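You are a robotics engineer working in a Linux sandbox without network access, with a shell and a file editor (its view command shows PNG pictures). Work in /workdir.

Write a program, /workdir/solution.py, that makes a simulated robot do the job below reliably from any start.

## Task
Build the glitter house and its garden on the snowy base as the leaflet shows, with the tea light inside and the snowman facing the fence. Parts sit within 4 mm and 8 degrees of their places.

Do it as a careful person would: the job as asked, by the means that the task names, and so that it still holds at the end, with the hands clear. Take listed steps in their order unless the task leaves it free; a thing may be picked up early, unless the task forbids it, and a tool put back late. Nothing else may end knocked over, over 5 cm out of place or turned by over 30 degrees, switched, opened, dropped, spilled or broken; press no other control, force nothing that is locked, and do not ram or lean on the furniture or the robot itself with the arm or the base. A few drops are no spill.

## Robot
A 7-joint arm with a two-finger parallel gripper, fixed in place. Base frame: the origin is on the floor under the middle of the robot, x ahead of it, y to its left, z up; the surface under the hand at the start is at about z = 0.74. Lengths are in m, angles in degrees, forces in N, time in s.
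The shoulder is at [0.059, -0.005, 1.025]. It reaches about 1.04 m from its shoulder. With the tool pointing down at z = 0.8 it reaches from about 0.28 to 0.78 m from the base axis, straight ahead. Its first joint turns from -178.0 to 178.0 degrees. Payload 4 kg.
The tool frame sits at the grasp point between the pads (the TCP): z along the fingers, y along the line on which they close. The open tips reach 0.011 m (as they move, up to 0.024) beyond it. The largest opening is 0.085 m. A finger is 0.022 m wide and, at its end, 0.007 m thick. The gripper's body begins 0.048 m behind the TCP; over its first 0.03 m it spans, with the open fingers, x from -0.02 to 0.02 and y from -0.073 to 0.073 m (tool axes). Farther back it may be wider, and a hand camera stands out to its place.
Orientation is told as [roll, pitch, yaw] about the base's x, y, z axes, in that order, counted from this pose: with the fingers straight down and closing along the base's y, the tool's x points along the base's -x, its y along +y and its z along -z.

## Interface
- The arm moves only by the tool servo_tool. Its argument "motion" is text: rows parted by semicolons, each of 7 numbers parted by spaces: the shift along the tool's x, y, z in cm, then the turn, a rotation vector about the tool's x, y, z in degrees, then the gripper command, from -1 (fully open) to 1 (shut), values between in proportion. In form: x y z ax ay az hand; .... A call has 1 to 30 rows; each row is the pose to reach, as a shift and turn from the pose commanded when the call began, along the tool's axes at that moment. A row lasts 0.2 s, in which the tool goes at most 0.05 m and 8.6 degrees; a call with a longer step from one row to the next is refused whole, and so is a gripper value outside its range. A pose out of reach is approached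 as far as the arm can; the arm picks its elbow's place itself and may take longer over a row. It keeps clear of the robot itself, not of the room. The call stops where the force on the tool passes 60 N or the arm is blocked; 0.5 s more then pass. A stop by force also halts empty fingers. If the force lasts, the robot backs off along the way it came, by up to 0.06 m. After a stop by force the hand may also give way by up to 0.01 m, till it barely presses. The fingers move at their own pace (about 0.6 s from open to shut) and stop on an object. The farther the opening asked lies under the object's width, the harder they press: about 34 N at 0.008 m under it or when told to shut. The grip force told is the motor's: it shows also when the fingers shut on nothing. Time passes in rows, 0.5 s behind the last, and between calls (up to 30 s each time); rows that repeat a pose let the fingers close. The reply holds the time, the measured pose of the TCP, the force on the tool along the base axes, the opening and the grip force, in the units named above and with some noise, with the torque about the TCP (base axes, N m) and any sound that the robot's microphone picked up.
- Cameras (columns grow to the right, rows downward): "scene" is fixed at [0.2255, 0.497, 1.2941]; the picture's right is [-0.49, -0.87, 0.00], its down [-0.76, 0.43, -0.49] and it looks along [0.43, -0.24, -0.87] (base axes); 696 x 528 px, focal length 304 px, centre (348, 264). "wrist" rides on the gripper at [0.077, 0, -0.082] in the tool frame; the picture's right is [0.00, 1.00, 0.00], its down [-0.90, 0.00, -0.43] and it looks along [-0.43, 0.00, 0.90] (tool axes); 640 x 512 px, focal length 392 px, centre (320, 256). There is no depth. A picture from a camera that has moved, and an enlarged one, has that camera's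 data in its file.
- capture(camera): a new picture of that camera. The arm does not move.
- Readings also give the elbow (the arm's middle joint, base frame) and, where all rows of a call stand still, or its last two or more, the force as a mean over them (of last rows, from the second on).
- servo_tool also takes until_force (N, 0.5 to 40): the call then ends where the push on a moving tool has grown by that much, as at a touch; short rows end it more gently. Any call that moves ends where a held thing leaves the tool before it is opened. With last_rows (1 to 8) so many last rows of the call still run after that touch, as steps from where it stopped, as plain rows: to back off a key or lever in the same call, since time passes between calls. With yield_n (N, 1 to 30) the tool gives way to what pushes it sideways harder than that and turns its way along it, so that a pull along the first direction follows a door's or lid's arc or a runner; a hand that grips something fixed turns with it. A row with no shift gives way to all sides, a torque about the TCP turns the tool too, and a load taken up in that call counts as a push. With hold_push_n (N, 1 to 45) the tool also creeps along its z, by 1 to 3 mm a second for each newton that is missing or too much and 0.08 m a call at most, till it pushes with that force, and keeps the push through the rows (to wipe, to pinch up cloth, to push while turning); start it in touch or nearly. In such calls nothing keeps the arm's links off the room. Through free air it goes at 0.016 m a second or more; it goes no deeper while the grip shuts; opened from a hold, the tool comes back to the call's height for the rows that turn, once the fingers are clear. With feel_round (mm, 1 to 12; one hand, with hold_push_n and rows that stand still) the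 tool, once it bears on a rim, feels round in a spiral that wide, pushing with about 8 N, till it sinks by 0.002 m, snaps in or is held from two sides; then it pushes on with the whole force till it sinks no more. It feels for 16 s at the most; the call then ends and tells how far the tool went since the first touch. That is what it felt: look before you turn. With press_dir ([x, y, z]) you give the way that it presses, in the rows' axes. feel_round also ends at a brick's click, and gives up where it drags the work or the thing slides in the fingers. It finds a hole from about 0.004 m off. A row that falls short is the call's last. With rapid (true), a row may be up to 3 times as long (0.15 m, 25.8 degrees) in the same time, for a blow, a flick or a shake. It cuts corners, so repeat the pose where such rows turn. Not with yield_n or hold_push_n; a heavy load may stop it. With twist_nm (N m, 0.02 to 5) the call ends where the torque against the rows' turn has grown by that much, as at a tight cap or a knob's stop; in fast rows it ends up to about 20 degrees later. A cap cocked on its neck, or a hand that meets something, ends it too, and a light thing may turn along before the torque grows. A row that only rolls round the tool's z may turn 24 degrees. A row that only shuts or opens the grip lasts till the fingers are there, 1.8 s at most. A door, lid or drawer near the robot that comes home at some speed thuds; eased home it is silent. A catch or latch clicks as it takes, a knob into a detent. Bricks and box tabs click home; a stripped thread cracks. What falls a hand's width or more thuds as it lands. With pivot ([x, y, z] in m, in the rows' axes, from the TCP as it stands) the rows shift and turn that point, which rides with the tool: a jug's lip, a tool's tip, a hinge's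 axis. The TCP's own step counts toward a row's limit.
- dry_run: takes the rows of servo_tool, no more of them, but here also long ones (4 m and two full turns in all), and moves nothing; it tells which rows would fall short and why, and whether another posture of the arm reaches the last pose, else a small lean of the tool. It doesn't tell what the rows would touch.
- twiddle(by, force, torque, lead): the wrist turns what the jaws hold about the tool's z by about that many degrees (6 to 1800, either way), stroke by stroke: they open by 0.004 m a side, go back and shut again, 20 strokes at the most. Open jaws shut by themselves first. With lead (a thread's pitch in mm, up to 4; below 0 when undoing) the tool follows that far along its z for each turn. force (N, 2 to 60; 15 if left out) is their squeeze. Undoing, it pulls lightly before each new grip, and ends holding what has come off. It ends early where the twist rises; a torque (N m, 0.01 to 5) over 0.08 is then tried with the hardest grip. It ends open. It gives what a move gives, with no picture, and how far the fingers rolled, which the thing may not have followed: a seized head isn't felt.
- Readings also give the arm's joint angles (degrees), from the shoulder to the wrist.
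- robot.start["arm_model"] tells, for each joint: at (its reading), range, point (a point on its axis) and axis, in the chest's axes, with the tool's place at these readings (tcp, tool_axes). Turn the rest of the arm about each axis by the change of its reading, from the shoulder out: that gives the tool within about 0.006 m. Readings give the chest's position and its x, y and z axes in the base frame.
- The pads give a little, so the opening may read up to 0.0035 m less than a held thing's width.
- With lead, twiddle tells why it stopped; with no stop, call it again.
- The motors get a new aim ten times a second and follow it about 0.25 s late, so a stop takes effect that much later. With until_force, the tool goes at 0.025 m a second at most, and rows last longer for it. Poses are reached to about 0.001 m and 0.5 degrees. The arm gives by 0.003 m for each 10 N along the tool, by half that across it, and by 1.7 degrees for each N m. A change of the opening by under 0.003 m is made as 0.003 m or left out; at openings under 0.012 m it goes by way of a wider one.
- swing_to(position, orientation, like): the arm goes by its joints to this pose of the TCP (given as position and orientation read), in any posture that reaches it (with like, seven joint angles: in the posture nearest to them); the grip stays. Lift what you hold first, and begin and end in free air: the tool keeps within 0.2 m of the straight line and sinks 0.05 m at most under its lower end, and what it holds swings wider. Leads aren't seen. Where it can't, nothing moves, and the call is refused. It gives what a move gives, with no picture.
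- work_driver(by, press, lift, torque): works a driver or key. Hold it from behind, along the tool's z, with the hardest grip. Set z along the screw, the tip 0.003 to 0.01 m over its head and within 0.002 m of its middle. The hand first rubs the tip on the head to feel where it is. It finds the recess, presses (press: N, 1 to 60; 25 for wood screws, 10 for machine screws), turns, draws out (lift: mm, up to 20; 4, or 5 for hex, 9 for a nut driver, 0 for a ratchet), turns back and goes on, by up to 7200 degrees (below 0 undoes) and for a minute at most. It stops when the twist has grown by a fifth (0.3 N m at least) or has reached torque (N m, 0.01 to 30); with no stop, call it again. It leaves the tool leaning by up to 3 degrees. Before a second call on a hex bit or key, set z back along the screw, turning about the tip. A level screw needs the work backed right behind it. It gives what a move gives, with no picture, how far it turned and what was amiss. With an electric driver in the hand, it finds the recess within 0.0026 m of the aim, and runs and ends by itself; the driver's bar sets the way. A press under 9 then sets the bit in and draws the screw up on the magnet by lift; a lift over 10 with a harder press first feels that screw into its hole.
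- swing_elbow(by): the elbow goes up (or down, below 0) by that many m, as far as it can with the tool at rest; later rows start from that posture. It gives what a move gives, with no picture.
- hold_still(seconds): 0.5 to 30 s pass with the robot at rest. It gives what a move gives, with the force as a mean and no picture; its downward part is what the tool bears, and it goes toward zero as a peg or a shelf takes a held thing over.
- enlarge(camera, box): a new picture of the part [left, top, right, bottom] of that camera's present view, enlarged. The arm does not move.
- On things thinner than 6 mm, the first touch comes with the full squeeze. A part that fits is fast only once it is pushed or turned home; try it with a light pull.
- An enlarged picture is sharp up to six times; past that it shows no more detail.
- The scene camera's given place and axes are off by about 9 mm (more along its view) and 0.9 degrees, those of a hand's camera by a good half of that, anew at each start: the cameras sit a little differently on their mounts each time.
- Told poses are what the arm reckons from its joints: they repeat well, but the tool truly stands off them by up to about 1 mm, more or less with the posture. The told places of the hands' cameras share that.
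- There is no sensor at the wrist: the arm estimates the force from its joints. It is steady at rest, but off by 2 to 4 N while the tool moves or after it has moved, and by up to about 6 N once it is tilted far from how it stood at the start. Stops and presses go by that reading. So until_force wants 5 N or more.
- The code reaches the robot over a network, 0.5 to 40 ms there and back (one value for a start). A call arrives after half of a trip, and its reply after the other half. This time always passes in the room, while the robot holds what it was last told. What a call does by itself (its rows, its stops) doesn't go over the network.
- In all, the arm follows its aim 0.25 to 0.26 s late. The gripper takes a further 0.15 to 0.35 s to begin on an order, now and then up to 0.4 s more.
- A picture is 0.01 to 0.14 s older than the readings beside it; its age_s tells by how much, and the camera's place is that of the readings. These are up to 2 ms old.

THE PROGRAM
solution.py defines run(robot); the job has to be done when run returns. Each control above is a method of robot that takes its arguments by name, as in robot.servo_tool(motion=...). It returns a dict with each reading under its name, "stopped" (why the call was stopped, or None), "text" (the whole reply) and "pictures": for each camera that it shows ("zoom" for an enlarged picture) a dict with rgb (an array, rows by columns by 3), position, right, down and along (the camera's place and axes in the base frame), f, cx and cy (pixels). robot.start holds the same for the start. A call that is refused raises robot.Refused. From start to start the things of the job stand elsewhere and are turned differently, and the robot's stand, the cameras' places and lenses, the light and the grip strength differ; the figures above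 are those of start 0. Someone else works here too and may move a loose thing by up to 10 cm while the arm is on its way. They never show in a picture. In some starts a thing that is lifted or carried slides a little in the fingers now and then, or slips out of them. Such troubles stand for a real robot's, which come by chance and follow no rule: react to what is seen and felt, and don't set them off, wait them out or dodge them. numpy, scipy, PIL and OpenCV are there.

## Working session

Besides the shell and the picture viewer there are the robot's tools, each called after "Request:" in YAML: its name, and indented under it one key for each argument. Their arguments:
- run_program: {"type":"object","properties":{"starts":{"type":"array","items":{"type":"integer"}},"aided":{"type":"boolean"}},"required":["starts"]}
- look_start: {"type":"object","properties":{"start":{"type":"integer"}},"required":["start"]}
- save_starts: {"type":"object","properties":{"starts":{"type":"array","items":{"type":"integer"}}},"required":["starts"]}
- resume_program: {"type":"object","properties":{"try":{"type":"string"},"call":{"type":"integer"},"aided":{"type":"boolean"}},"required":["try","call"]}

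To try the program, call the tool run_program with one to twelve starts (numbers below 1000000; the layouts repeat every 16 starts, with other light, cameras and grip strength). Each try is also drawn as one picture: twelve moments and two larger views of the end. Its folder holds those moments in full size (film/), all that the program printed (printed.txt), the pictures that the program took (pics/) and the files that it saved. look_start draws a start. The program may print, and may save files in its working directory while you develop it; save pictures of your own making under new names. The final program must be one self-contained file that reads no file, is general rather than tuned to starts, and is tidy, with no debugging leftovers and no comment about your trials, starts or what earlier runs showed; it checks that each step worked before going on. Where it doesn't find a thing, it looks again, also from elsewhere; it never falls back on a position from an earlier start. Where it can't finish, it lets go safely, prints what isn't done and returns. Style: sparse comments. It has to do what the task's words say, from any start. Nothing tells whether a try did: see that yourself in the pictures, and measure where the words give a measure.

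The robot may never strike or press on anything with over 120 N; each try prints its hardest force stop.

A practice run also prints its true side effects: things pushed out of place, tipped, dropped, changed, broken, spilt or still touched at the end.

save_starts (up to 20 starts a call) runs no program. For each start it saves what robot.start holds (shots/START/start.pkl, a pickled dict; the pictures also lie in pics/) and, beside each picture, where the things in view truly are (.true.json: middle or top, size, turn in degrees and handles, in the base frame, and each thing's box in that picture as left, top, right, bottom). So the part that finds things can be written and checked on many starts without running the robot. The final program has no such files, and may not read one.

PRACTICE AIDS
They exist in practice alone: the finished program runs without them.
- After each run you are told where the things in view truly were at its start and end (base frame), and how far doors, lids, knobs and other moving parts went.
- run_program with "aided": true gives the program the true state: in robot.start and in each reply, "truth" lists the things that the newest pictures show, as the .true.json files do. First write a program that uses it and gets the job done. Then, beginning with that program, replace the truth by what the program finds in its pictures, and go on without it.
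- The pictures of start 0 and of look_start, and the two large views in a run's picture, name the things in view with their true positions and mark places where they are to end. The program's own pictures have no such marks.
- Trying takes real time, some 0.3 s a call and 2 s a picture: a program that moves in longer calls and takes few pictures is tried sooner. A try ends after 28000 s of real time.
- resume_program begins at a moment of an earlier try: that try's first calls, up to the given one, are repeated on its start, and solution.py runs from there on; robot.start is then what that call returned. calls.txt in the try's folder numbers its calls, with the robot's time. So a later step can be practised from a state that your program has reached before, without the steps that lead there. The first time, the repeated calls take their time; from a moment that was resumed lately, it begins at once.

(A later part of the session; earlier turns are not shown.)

```bash
cd /workdir; cut -c1-190 runs/009_start10/dev.txt | head -120
```

```text
calib 0.86 [3.4 -1.2 21.3] yaw -0.5 tilt 0.0/0
calib 0.89 [-0.0 0.7 1.1] yaw -0.1 tilt 0.0/0
survey #19 37s mount [0.3 -5.1 0.3] lost [] leaflet True
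tea light #22 t=74 cpu 0.7 lean 0 wind -225 grip [0 0 19] cost 0.0 [-1.2 -0.0 1.0] yaw 0.0 tilt 0.0/0
   close True 36.0/37.0 23.4N [-1.6 0.2 1.0] yaw 0.0 tilt 0.0/0
   load #32 q 0.22 moved [-0.4 -0.3 -0.6] [0.0 -0.2 -0.0] err [-1.6 -0.2 0.5] yaw 0.0 tilt 0.3/0 base [-0.4 0.4 1.1] yaw -0.
   lower #36 -1.1 F [-0.3 0.5 2.0]
   sits True q 0.66 [-0.1 0.1 2.0] yaw 0.0 tilt 0.0/0
window gable #42 t=103 cpu 1.2 lean 30 wind -114 grip [0 0 74] cost 0.0 [0.6 0.7 1.5] yaw -0.2 tilt 0.0/0
   close True 2.8/3.0 38.2N [1.1 0.7 0.5] yaw -0.2 tilt 0.0/0
   load #52 q 0.63 moved [0.7 0.6 -0.3] [0.0 -0.5 -0.5] err [0.9 0.4 0.5] yaw -0.2 tilt 0.8/1 base [0.4 0.8 1.1] yaw -0.
   load #55 q 0.64 moved [0.3 -0.1 0.1] [-0.1 -0.2 0.1] err [1.3 0.4 1.1] yaw -0.5 tilt 0.5/0 base [0.6 0.7 1.1] yaw -0.
   lower #59 -0.2 F [-0.7 0.0 2.8]
   sits True q 0.76 [0.1 -0.3 0.5] yaw -0.3 tilt 0.0/0
low wall #64 t=133 cpu 1.1 lean 20 wind -120 grip [10 0 44] cost 2.5 [0.3 0.4 1.5] yaw -0.2 tilt 0.0/0
   close True 2.8/3.0 38.9N [0.5 0.3 0.5] yaw -0.2 tilt 0.0/1
   load #77 q 0.34 moved [19.1 0.0 2.6] [-0.1 -24.1 0.0] err [-5.8 -5.7 1.7] yaw -0.3 tilt 24.5/0 base [-0.0 0.8 1.1] yaw -0.
   load #80 q 0.62 moved [-0.1 -0.1 -0.0] [0.1 0.3 0.2] err [-5.4 -6.0 -3.1] yaw -0.2 tilt 0.5/24 base [-0.5 0.2 1.1] yaw -0.
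      #84 stop: stopped in row 7: the force on the tool changed by as much as was aske F [-0.8 1.6 3.0]
   lower #84 10.0 F [-0.8 1.6 3.0]
   load #87 q 0.54 moved [0.1 -0.0 -0.0] [0.0 0.1 -0.0] err [-5.7 -5.8 -2.2] yaw 0.4 tilt 0.3/24 base [-0.3 0.5 1.1] yaw 0.
      #91 stop: stopped in row 7: the force on the tool changed by as much as was aske F [-0.8 1.4 3.7]
   lower #91 9.7 F [-0.8 1.4 3.7]
      #96 stop: stopped in row 7: the force on the tool changed by as much as was aske F [0.2 0.1 3.6]
   lower #96 10.2 F [0.2 0.1 3.6]
      #101 stop: stopped in row 8: the force on the tool changed by as much as was aske F [0.8 1.1 3.3]
   lower #101 10.0 F [0.8 1.1 3.3]
      #106 stop: stopped in row 7: the force on the tool changed by as much as was aske F [0.2 1.0 3.1]
   lower #106 9.8 F [0.2 1.0 3.1]
      #111 stop: stopped in row 8: the force on the tool changed by as much as was aske F [0.3 1.3 3.0]
   lower #111 10.0 F [0.3 1.3 3.0]
      #116 stop: stopped in row 7: the force on the tool changed by as much as was aske F [-0.2 1.6 2.9]
   lower #116 9.8 F [-0.2 1.6 2.9]
      #121 stop: stopped in row 7: the force on the tool changed by as much as was aske F [0.4 0.3 3.4]
   lower #121 10.0 F [0.4 0.3 3.4]
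   load #125 q 0.63 moved [-0.1 0.5 -0.1] [-0.4 0.3 -0.5] err [6.0 -5.4 -2.2] yaw -0.6 tilt 0.5/24 base [1.0 -0.2 1.1] yaw -0.
      #129 stop: stopped in row 9: the force on the tool changed by as much as was aske F [0.5 0.2 2.2]
   lower #129 6.6 F [0.5 0.2 2.2]
   load #132 q 0.59 moved [-0.2 0.1 0.2] [-0.1 0.4 -0.0] err [7.0 -5.9 -2.4] yaw 0.0 tilt 0.5/24 base [0.7 0.6 1.1] yaw -0.
      #136 stop: stopped in row 9: the force on the tool changed by as much as was aske F [1.0 0.0 3.0]
   lower #136 7.3 F [1.0 0.0 3.0]
      #141 stop: stopped in row 9: the force on the tool changed by as much as was aske F [-0.1 -0.1 1.2]
   lower #141 6.3 F [-0.1 -0.1 1.2]
      #146 stop: stopped in row 8: the force on the tool changed by as much as was aske F [0.2 1.0 1.7]
   lower #146 8.3 F [0.2 1.0 1.7]
      #151 stop: stopped in row 10: the force on the tool changed by as much as was ask F [1.3 -0.9 3.6]
   lower #151 5.6 F [1.3 -0.9 3.6]
      #156 stop: stopped in row 7: the force on the tool changed by as much as was aske F [0.8 -0.7 2.5]
   lower #156 9.2 F [0.8 -0.7 2.5]
      #161 stop: stopped in row 9: the force on the tool changed by as much as was aske F [0.2 -0.5 2.0]
   lower #161 7.4 F [0.2 -0.5 2.0]
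      #166 stop: stopped in row 9: the force on the tool changed by as much as was aske F [1.3 -0.7 2.8]
   lower #166 6.8 F [1.3 -0.7 2.8]
low wall #171 t=269 cpu 0.4 lean 0 wind -114 grip [0 0 44] cost 0.0 [-0.3 1.7 7.7] yaw -0.4 tilt 0.2/45
   close True 2.8/3.0 39.4N [0.0 1.8 7.7] yaw -0.1 tilt 0.2/45
   load #181 q 0.66 moved [-0.3 -0.3 -0.4] [-0.1 0.5 0.2] err [1.2 1.1 7.2] yaw 0.1 tilt 0.6/44 base [0.5 1.3 1.1] yaw 0.
   load #184 q 0.67 moved [-31.0 0.7 1.4] [0.6 44.9 -0.4] err [9.1 9.8 0.2] yaw 0.5 tilt 44.8/44 base [0.5 1.0 1.1] yaw 0.
   lower #188 14.7 F [1.5 -0.7 0.7]
   load #191 q 0.66 moved [0.0 0.1 -0.2] [-0.1 0.0 -0.2] err [9.4 9.1 -3.8] yaw 0.3 tilt 25.3/24 base [1.2 1.0 1.1] yaw 0.
   lower #196 29.4 F [0.7 -1.2 -0.3]
   lower #202 34.2 F [0.0 -1.5 -0.5]
   lower #208 38.0 F [-0.5 -0.9 2.1]
   lower #214 38.5 F [-0.2 -1.3 1.6]
   lower #220 41.9 F [-0.6 -1.3 0.1]
   lower #226 48.2 F [-0.1 -1.5 -0.2]
   lower #232 51.8 F [-0.1 -1.6 -1.1]
   load #236 q 0.26 moved [32.0 -0.3 19.0] [-0.3 -46.4 0.4] err [-1.9 1.6 1.9] yaw 0.5 tilt 46.2/1 base [0.6 1.0 1.1] yaw 0.
   load #239 q 0.64 moved [0.4 -0.1 0.2] [-0.1 -0.5 0.1] err [-2.0 1.5 -0.0] yaw 0.3 tilt 0.1/46 base [0.0 1.3 1.1] yaw 0.
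      #243 stop: stopped in row 6: the force on the tool changed by as much as was aske F [0.2 0.1 1.6]
   lower #243 11.5 F [0.2 0.1 1.6]
   load #246 q 0.62 moved [-0.2 0.2 0.5] [0.3 0.2 -0.1] err [-2.1 1.9 -0.4] yaw 0.2 tilt 0.3/46 base [0.3 1.3 1.1] yaw 0.
      #250 stop: stopped in row 10: the force on the tool changed by as much as was ask F [-0.6 0.9 3.2]
   lower #250 6.0 F [-0.6 0.9 3.2]
      #255 stop: stopped in row 6: the force on the tool changed by as much as was aske F [0.4 -0.5 2.5]
   lower #255 12.7 F [0.4 -0.5 2.5]
      #260 stop: stopped in row 5: the force on the tool changed by as much as was aske F [-0.2 -0.4 1.5]
   lower #260 13.1 F [-0.2 -0.4 1.5]
      #265 stop: stopped in row 10: the force on the tool changed by as much as was ask F [0.1 -2.0 2.3]
   lower #265 5.8 F [0.1 -2.0 2.3]
      #270 stop: stopped in row 6: the force on the tool changed by as much as was aske F [-0.2 -0.7 1.8]
   lower #270 11.1 F [-0.2 -0.7 1.8]
      #275 stop: stopped in row 10: the force on the tool changed by as much as was ask F [-0.7 0.1 2.1]
   lower #275 5.8 F [-0.7 0.1 2.1]
      #280 stop: stopped in row 5: the force on the tool changed by as much as was aske F [0.3 -0.3 1.4]
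   lower #280 13.7 F [0.3 -0.3 1.4]
low wall #285 t=409 cpu 0.4 lean 0 wind -294 grip [0 0 44] cost 0.0 [2.7 -1.0 14.3] yaw -0.6 tilt 0.2/51
   close True 2.8/3.0 38.5N [2.2 -1.2 14.3] yaw -0.6 tilt 0.2/51
   load #298 q 0.30 moved [7.3 0.4 -11.5] [0.2 -9.6 -0.2] err [0.2 0.6 2.1] yaw -0.8 tilt 9.7/51 base [0.1 0.9 1.1] yaw 0.
   load #301 q 0.47 moved [-1.2 -0.2 -13.0] [-0.0 1.1 0.1] err [0.3 1.2 -10.6] yaw -0.4 tilt 1.1/61 base [0.1 0.8 1.1] yaw 0.
   lower #305 -0.2 F [1.2 -0.7 2.3]
   sits True q 0.67 [2.1 2.1 -5.5] yaw -0.5 tilt 0.0/62
low wall #310 t=443 cpu 0.5 lean 0 wind -131 grip [0 0 44] cost 0.0 [0.4 0.2 1.5] yaw -0.4 tilt 0.0/0
   close True 2.8/3.0 38.5N [0.7 0.2 0.5] yaw -0.2 tilt 0.0/0
   load #321 q 0.72 moved [-0.4 -0.4 0.0] [-0.1 0.4 0.3] err [-0.1 0.3 1.0] yaw 0.8 tilt 0.5/0 base [-0.2 1.0 1.1] yaw 0.
   load #324 q 0.66 moved [-0.1 0.2 -0.1] [0.1 -0.1 -0.3] err [0.2 0.3 1.1] yaw 0.5 tilt 0.3/1 base [-0.0 0.9 1.1] yaw 0.
   lower #328 -0.1 F [-0.1 -0.4 2.5]
   sits True q 0.56 [0.4 0.4 1.5] yaw -0.5 tilt 0.0/0
door gable #334 t=478 cpu 1.2 lean 20 wind -299 grip [0 0 82] cost 0.0 [0.4 0.8 1.5] yaw -0.0 tilt 0.0/0
   close True 2.8/3.0 37.8N [0.6 0.7 0.5] yaw 0.1 tilt 0.0/0
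   load #347 q 0.36 moved [-0.8 -0.4 0.5] [-0.1 0.5 0.2] err [0.1 -0.0 1.1] yaw 0.4 tilt 0.5/0 base [0.2 0.8 1.1] yaw 0.
   load #350 q 0.64 moved [14.1 -0.1 2.7] [-0.0 -9.9 -0.2] err [-4.2 5.1 3.4] yaw 0.3 tilt 9.9/1 base [0.0 0.9 1.1] yaw 0.
      #354 stop: stopped in row 7: the force on the tool changed by as much as was aske F [-0.5 0.4 1.4]
   lower #354 11.1 F [-0.5 0.4 1.4]
   load #357 q 0.28 moved [-14.8 0.3 1.3] [0.2 10.4 -0.3] err [0.1 0.5 3.4] yaw 0.0 tilt 10.3/9 base [0.0 0.9 1.1] yaw 0.
      #361 stop: stopped in row 8: the force on the tool changed by as much as was aske F [2.0 -0.5 2.4]
   lower #361 10.2 F [2.0 -0.5 2.4]
      #366 stop: stopped in row 8: the force on the tool changed by as much as was aske F [3.0 -0.7 2.1]
   lower #366 10.1 F [3.0 -0.7 2.1]
      #371 stop: stopped in row 6: the force on the tool changed by as much as was aske F [0.5 0.1 1.8]
   lower #371 12.8 F [0.5 0.1 1.8]
      #376 stop: stopped in row 9: the force on the tool changed by as much as was aske F [2.7 -1.7 1.5]
   lower #376 10.1 F [2.7 -1.7 1.5]
      #381 stop: stopped in row 6: the force on the tool changed by as much as was aske F [0.6 1.2 1.7]
   lower #381 12.9 F [0.6 1.2 1.7]
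      #386 stop: stopped in row 6: the force on the tool changed by as much as was aske F [1.1 0.1 2.0]
   lower #386 12.8 F [1.1 0.1 2.0]
      #391 stop: stopped in row 6: the force on the tool changed by as much as was aske F [0.6 -0.9 2.1]
   lower #391 12.9 F [0.6 -0.9 2.1]
   base? False [5.0 -4.1 1.1] yaw 0.5 tilt 0.0/0
   base? False [0.0 0.6 1.1] yaw 0.4 tilt 0.0/0
```

View /workdir/runs/009_start10/film.png

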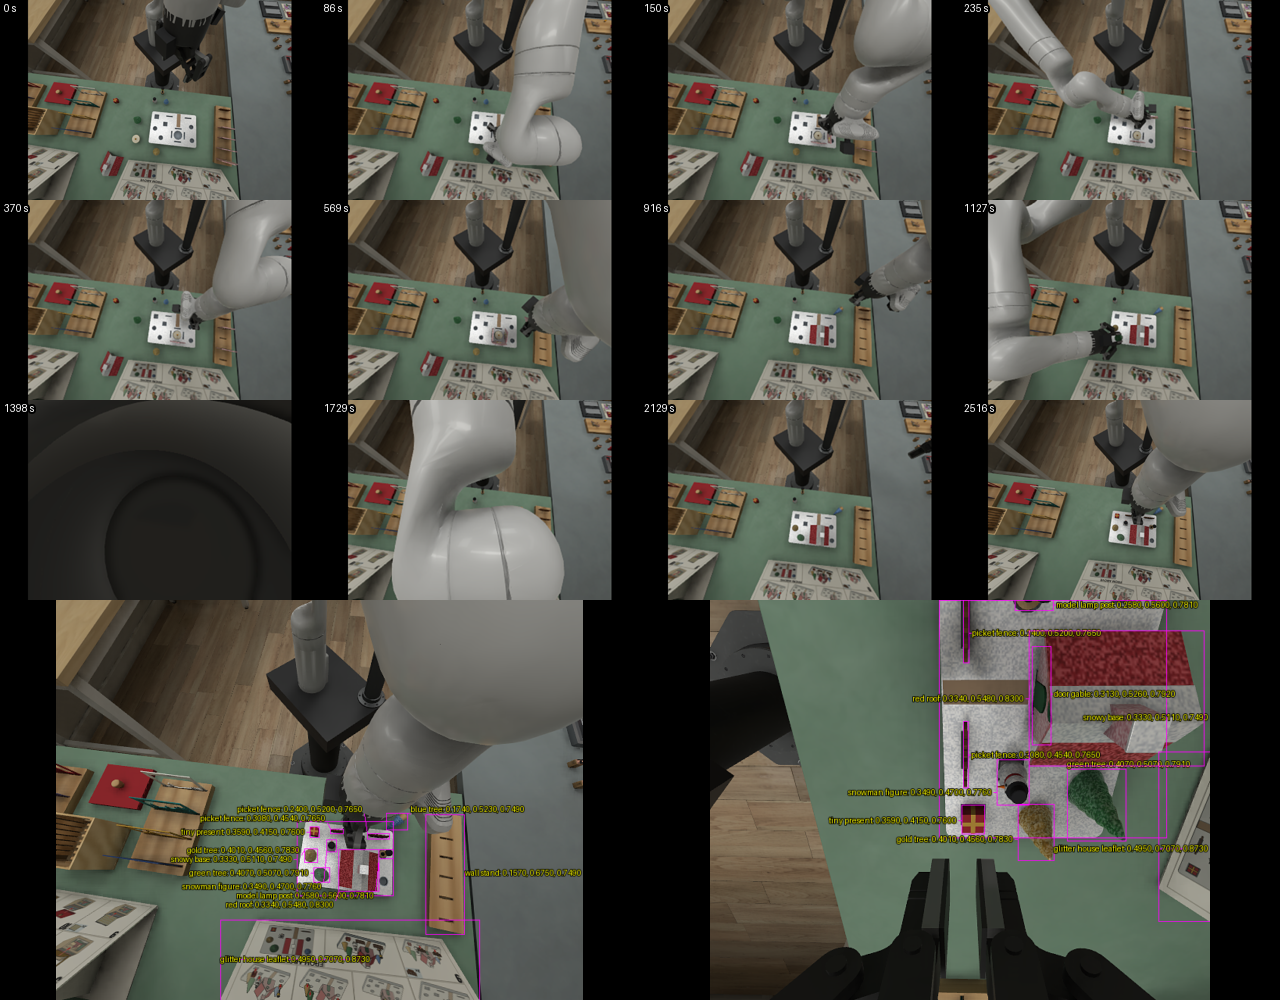

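```bash
cd /workdir; tail -n +121 runs/009_start10/dev.txt | grep -v -e 'stop:' -e 'lower #' | sed 's/ base \[.*//; s/ tilt / t/' | cut -c1-140 | awk 'NR<=75'; grep 'stop:' runs/009_start10/dev.txt | grep -v 'changed by' | cut -c1-130 | head; tail -1 runs/009_start10/dev.txt; ls runs/009_start10/pics | head -5; head -5 runs/009_start10/calls.txt | cut -c1-150
```

```text
   base? False [0.1 0.5 1.1] yaw 0.4 t0.0/0
   load #415 q 0.00 moved [-0.0 -0.0 0.0] [0.0 -0.0 0.0] err [1.2 0.5 2.7] yaw -0.4 t30.9/30
   load #419 q 0.69 moved [-0.1 -0.3 -0.4] [-0.1 0.0 0.1] err [0.8 0.1 2.2] yaw -0.2 t11.5/11
   load #430 q 0.69 moved [0.2 -0.0 -0.3] [0.0 -0.1 -0.0] err [-0.0 0.8 1.6] yaw -0.3 t9.3/9
   confirm fails door gable 0.01
   search #495 cpu 2 q 0.21 [0.7 0.7 0.8] yaw 0.1 t77.2/76
door gable #499 t=704 cpu 2.9 lean 37 wind -283 grip [0 0 40] cost 4.0 [0.6 0.4 1.2] yaw 0.3 t76.7/76
   close True 64.0/64.0 28.3N [0.1 -0.7 1.2] yaw 0.2 t76.7/76
   load #513 q 0.63 moved [-0.6 -0.0 -0.1] [0.0 0.1 1.2] err [-0.3 -0.0 0.4] yaw -0.4 t0.2/0
   load #516 q 0.70 moved [-0.0 0.0 0.6] [-0.0 0.1 0.2] err [-0.5 -0.6 1.6] yaw -0.2 t0.3/0
   sits True q 0.50 [0.1 -0.1 1.5] yaw -0.5 t0.0/0
roof #526 t=744 cpu 1.2 lean 10 wind -184 grip [0 0 59] cost 0.0 [0.5 0.0 1.0] yaw -0.2 t0.0/0
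   close True 16.8/16.0 34.2N [0.3 0.4 1.0] yaw -0.1 t0.0/0
   load #537 q 0.86 moved [0.5 -0.3 0.1] [-0.2 -0.4 0.0] err [0.3 0.1 1.5] yaw 0.3 t0.4/0
   sits True q 0.93 [-0.3 1.2 1.0] yaw 0.5 t0.0/0
blue tree #546 t=774 cpu 0.6 lean 0 wind -121 grip [0 0 30] cost 0.0 [0.9 0.7 1.5] yaw 0.0 t0.0/0
   close True 18.1/18.8 15.8N [1.0 0.6 0.5] yaw 0.0 t0.0/0
   load #562 q 0.09 moved [19.3 0.4 -10.0] [0.2 -42.5 0.2] err [-0.3 1.1 -17.4] yaw 0.0 t42.5/0
   load #566 q 0.43 moved [-1.9 -0.0 -9.4] [-0.1 -0.3 0.0] err [-9.8 10.4 -20.7] yaw 0.0 t0.5/42
   load #573 q 0.41 moved [0.1 -0.1 1.9] [-0.0 0.4 0.0] err [-10.1 10.1 -19.3] yaw 0.0 t0.3/42
   base? False [-0.2 2.2 1.1] yaw 0.4 t0.0/0
   base? False [0.1 1.1 1.1] yaw 0.3 t0.0/0
   base? False [0.1 1.1 1.1] yaw 0.3 t0.0/0
   load #620 q 0.00 moved [0.0 0.0 0.0] [-0.0 0.0 0.0] err [-1.7 -0.8 -23.1] yaw 0.0 t32.3/10
   base? False [-0.1 1.3 1.1] yaw 0.3 t0.0/0
   load #624 q 0.37 moved [0.4 0.0 0.1] [-0.0 0.1 -0.0] err [-13.8 0.2 -19.1] yaw 0.0 t0.1/43
   confirm fails blue tree 0.00
   search #637 cpu 2 q 0.15 [-0.1 0.3 2.3] yaw 0.0 t105.5/102
blue tree #637 t=921 cpu 2.4 None [-0.1 0.3 2.3] yaw 0.0 t105.5/102
blue tree #637 t=921 cpu 0.1 None [-0.1 0.3 2.3] yaw 0.0 t105.5/102
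blue tree #638 t=925 cpu 0.1 None [-0.1 0.3 2.3] yaw 0.0 t105.5/102
blue tree #638 t=925 cpu 0.1 None [-0.1 0.3 2.3] yaw 0.0 t105.5/102
blue tree #639 t=927 cpu 0.1 None [-0.1 0.3 2.3] yaw 0.0 t105.5/102
blue tree #639 t=927 cpu 0.1 None [-0.1 0.3 2.3] yaw 0.0 t105.5/102
blue tree #640 t=929 cpu 0.1 None [-0.1 0.3 2.3] yaw 0.0 t105.5/102
blue tree #640 t=929 cpu 0.1 None [-0.1 0.3 2.3] yaw 0.0 t105.5/102
blue tree #641 t=931 cpu 0.1 None [-0.1 0.3 2.3] yaw 0.0 t105.5/102
blue tree #641 t=931 cpu 0.1 None [-0.1 0.3 2.3] yaw 0.0 t105.5/102
gold tree #645 t=943 cpu 0.5 lean 0 wind -219 grip [0 0 35] cost 0.0 [0.1 -0.2 1.0] yaw 0.0 t0.0/0
   close True 20.9/21.0 6.3N [0.3 -0.3 0.0] yaw 0.0 t0.0/0
   load #658 q 0.07 moved [11.4 -0.2 -6.5] [-0.4 -20.7 0.1] err [2.0 0.9 -8.5] yaw 0.0 t20.6/1
   load #661 q 0.15 moved [1.5 0.1 -10.0] [0.1 -1.7 -0.0] err [4.6 0.7 -17.5] yaw 0.0 t1.6/21
   confirm fails gold tree 0.01
   sits False q 0.01 [32.9 23.0 17.0] yaw 0.0 t0.0/102
   confirm fails gold tree 0.05
   search #673 cpu 2 q 0.10 [0.5 0.4 0.3] yaw 0.0 t103.1/102
gold tree #675 t=986 cpu 2.7 lean 42 wind -42 grip [0 0 35] cost 0.0 [2.5 1.4 0.5] yaw 0.0 t102.4/102
   close True 22.4/21.0 19.9N [4.9 3.4 0.5] yaw 0.0 t102.4/101
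   load #689 q 0.66 moved [-0.4 0.0 1.0] [-0.2 -0.2 -0.0] err [1.6 0.8 -4.0] yaw 0.0 t0.5/1
   sits True q 0.78 [-0.3 -0.0 2.0] yaw 0.0 t0.0/0
green tree #699 t=1023 cpu 0.5 lean 0 wind -299 grip [0 0 41] cost 0.0 [0.6 1.1 1.5] yaw 0.0 t0.0/0
   close True 23.2/24.6 7.0N [-0.5 0.0 0.5] yaw 0.0 t0.0/0
   load #714 q 0.66 moved [14.6 -0.7 -12.4] [-0.5 -22.6 -0.2] err [1.4 -2.3 -15.5] yaw 0.0 t22.5/0
   load #717 q 0.62 moved [-0.4 0.2 4.2] [-0.1 1.6 0.0] err [4.1 -5.9 -8.4] yaw 0.0 t1.9/23
   sits False q 0.46 [13.5 -10.5 2.9] yaw 0.0 t6.4/39
   confirm fails green tree 0.38
   search #729 cpu 3 q 0.06 [-2.6 2.0 -3.5] yaw 0.0 t50.0/39
green tree #734 t=1085 cpu 4.4 lean 10 wind -282 grip [0 0 41] cost 0.0 [-1.4 2.7 -3.1] yaw 0.0 t40.2/39
   close True 25.2/24.6 13.5N [-3.0 3.3 -3.1] yaw 0.0 t40.2/39
   load #747 q 0.20 moved [-0.1 0.1 -0.6] [0.8 0.7 -0.0] err [-5.0 3.0 0.1] yaw 0.0 t0.8/2
   load #750 q 0.21 moved [9.3 -0.0 1.3] [0.3 -11.7 0.2] err [-4.9 3.5 0.5] yaw 0.0 t11.6/2
   load #757 q 0.21 moved [-0.3 -0.0 -0.3] [0.0 1.4 -0.0] err [-5.2 4.1 -0.8] yaw 0.0 t1.6/10
   load #795 q 0.25 moved [0.9 0.8 0.1] [0.1 -0.5 0.0] err [3.2 6.0 -1.1] yaw 0.0 t0.5/7
   confirm fails green tree 0.06
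   search #806 cpu 1 q 0.01 [0.4 0.8 1.5] yaw 0.0 t0.0/0
green tree #808 t=1197 cpu 1.5 lean 0 wind -117 grip [0 0 41] cost 0.0 [0.2 0.9 1.5] yaw 0.0 t0.0/0
   close True 17.6/24.6 13.0N [0.6 0.4 0.5] yaw 0.0 t0.0/1
   load #826 q 0.10 moved [0.0 -0.0 0.0] [0.0 0.0 -0.0] err [0.3 0.7 0.8] yaw 0.0 t0.1/0
   confirm fails green tree 0.30
   sits False q 0.30 [-0.1 0.1 2.5] yaw 0.0 t0.0/0
   confirm fails green tree 0.20
   search #858 cpu 14 q 0.01 [-2.6 -1.3 13.5] yaw 0.0 t0.0/0
   confirm fails green tree 0.17
   search #883 cpu 13 q 0.12 [-2.5 -1.1 13.5] yaw 0.0 t0.0/0
   confirm fails green tree 0.17
      #569 stop: stopped in row 3: the force on the tool passed its limit at 70 N (the  F [-0.7 0.9 5.2]
      #576 stop: stopped in row 2: the force on the tool passed its limit at 69 N (the  F [-1.7 1.1 5.5]
      #581 stop: stopped in row 2: the force on the tool passed its limit at 68 N (the  F [-1.4 0.5 5.1]
      #586 stop: stopped in row 3: the force on the tool passed its limit at 68 N (the  F [-0.6 0.9 4.5]
      #591 stop: stopped in row 3: the force on the tool passed its limit at 66 N (the  F [-1.7 0.8 6.6]
      #596 stop: stopped in row 3: the force on the tool passed its limit at 64 N (the  F [-1.0 0.5 4.5]
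      #601 stop: stopped in row 3: the force on the tool passed its limit at 67 N (the  F [-0.4 0.3 6.1]
      #606 stop: stopped in row 2: the force on the tool passed its limit at 72 N (the  F [-0.8 0.7 4.7]
      #815 stop: stopped in row 4: the held thing left the tool; the commanded pose is  F [0.7 0.1 0.6]
      #819 stop: stopped in row 4: the held thing left the tool; the commanded pose is  F [0.6 0.1 0.6]
end #1460 sim 2516s real 2506s cpu 356s
000_scene.json
000_scene.png
000_wrist.json
000_wrist.png
002_wrist.json
1 3.7 s swing_to
2 3.7 s capture
3 6.4 s servo_tool
4 6.4 s capture
5 8.2 s servo_tool
```

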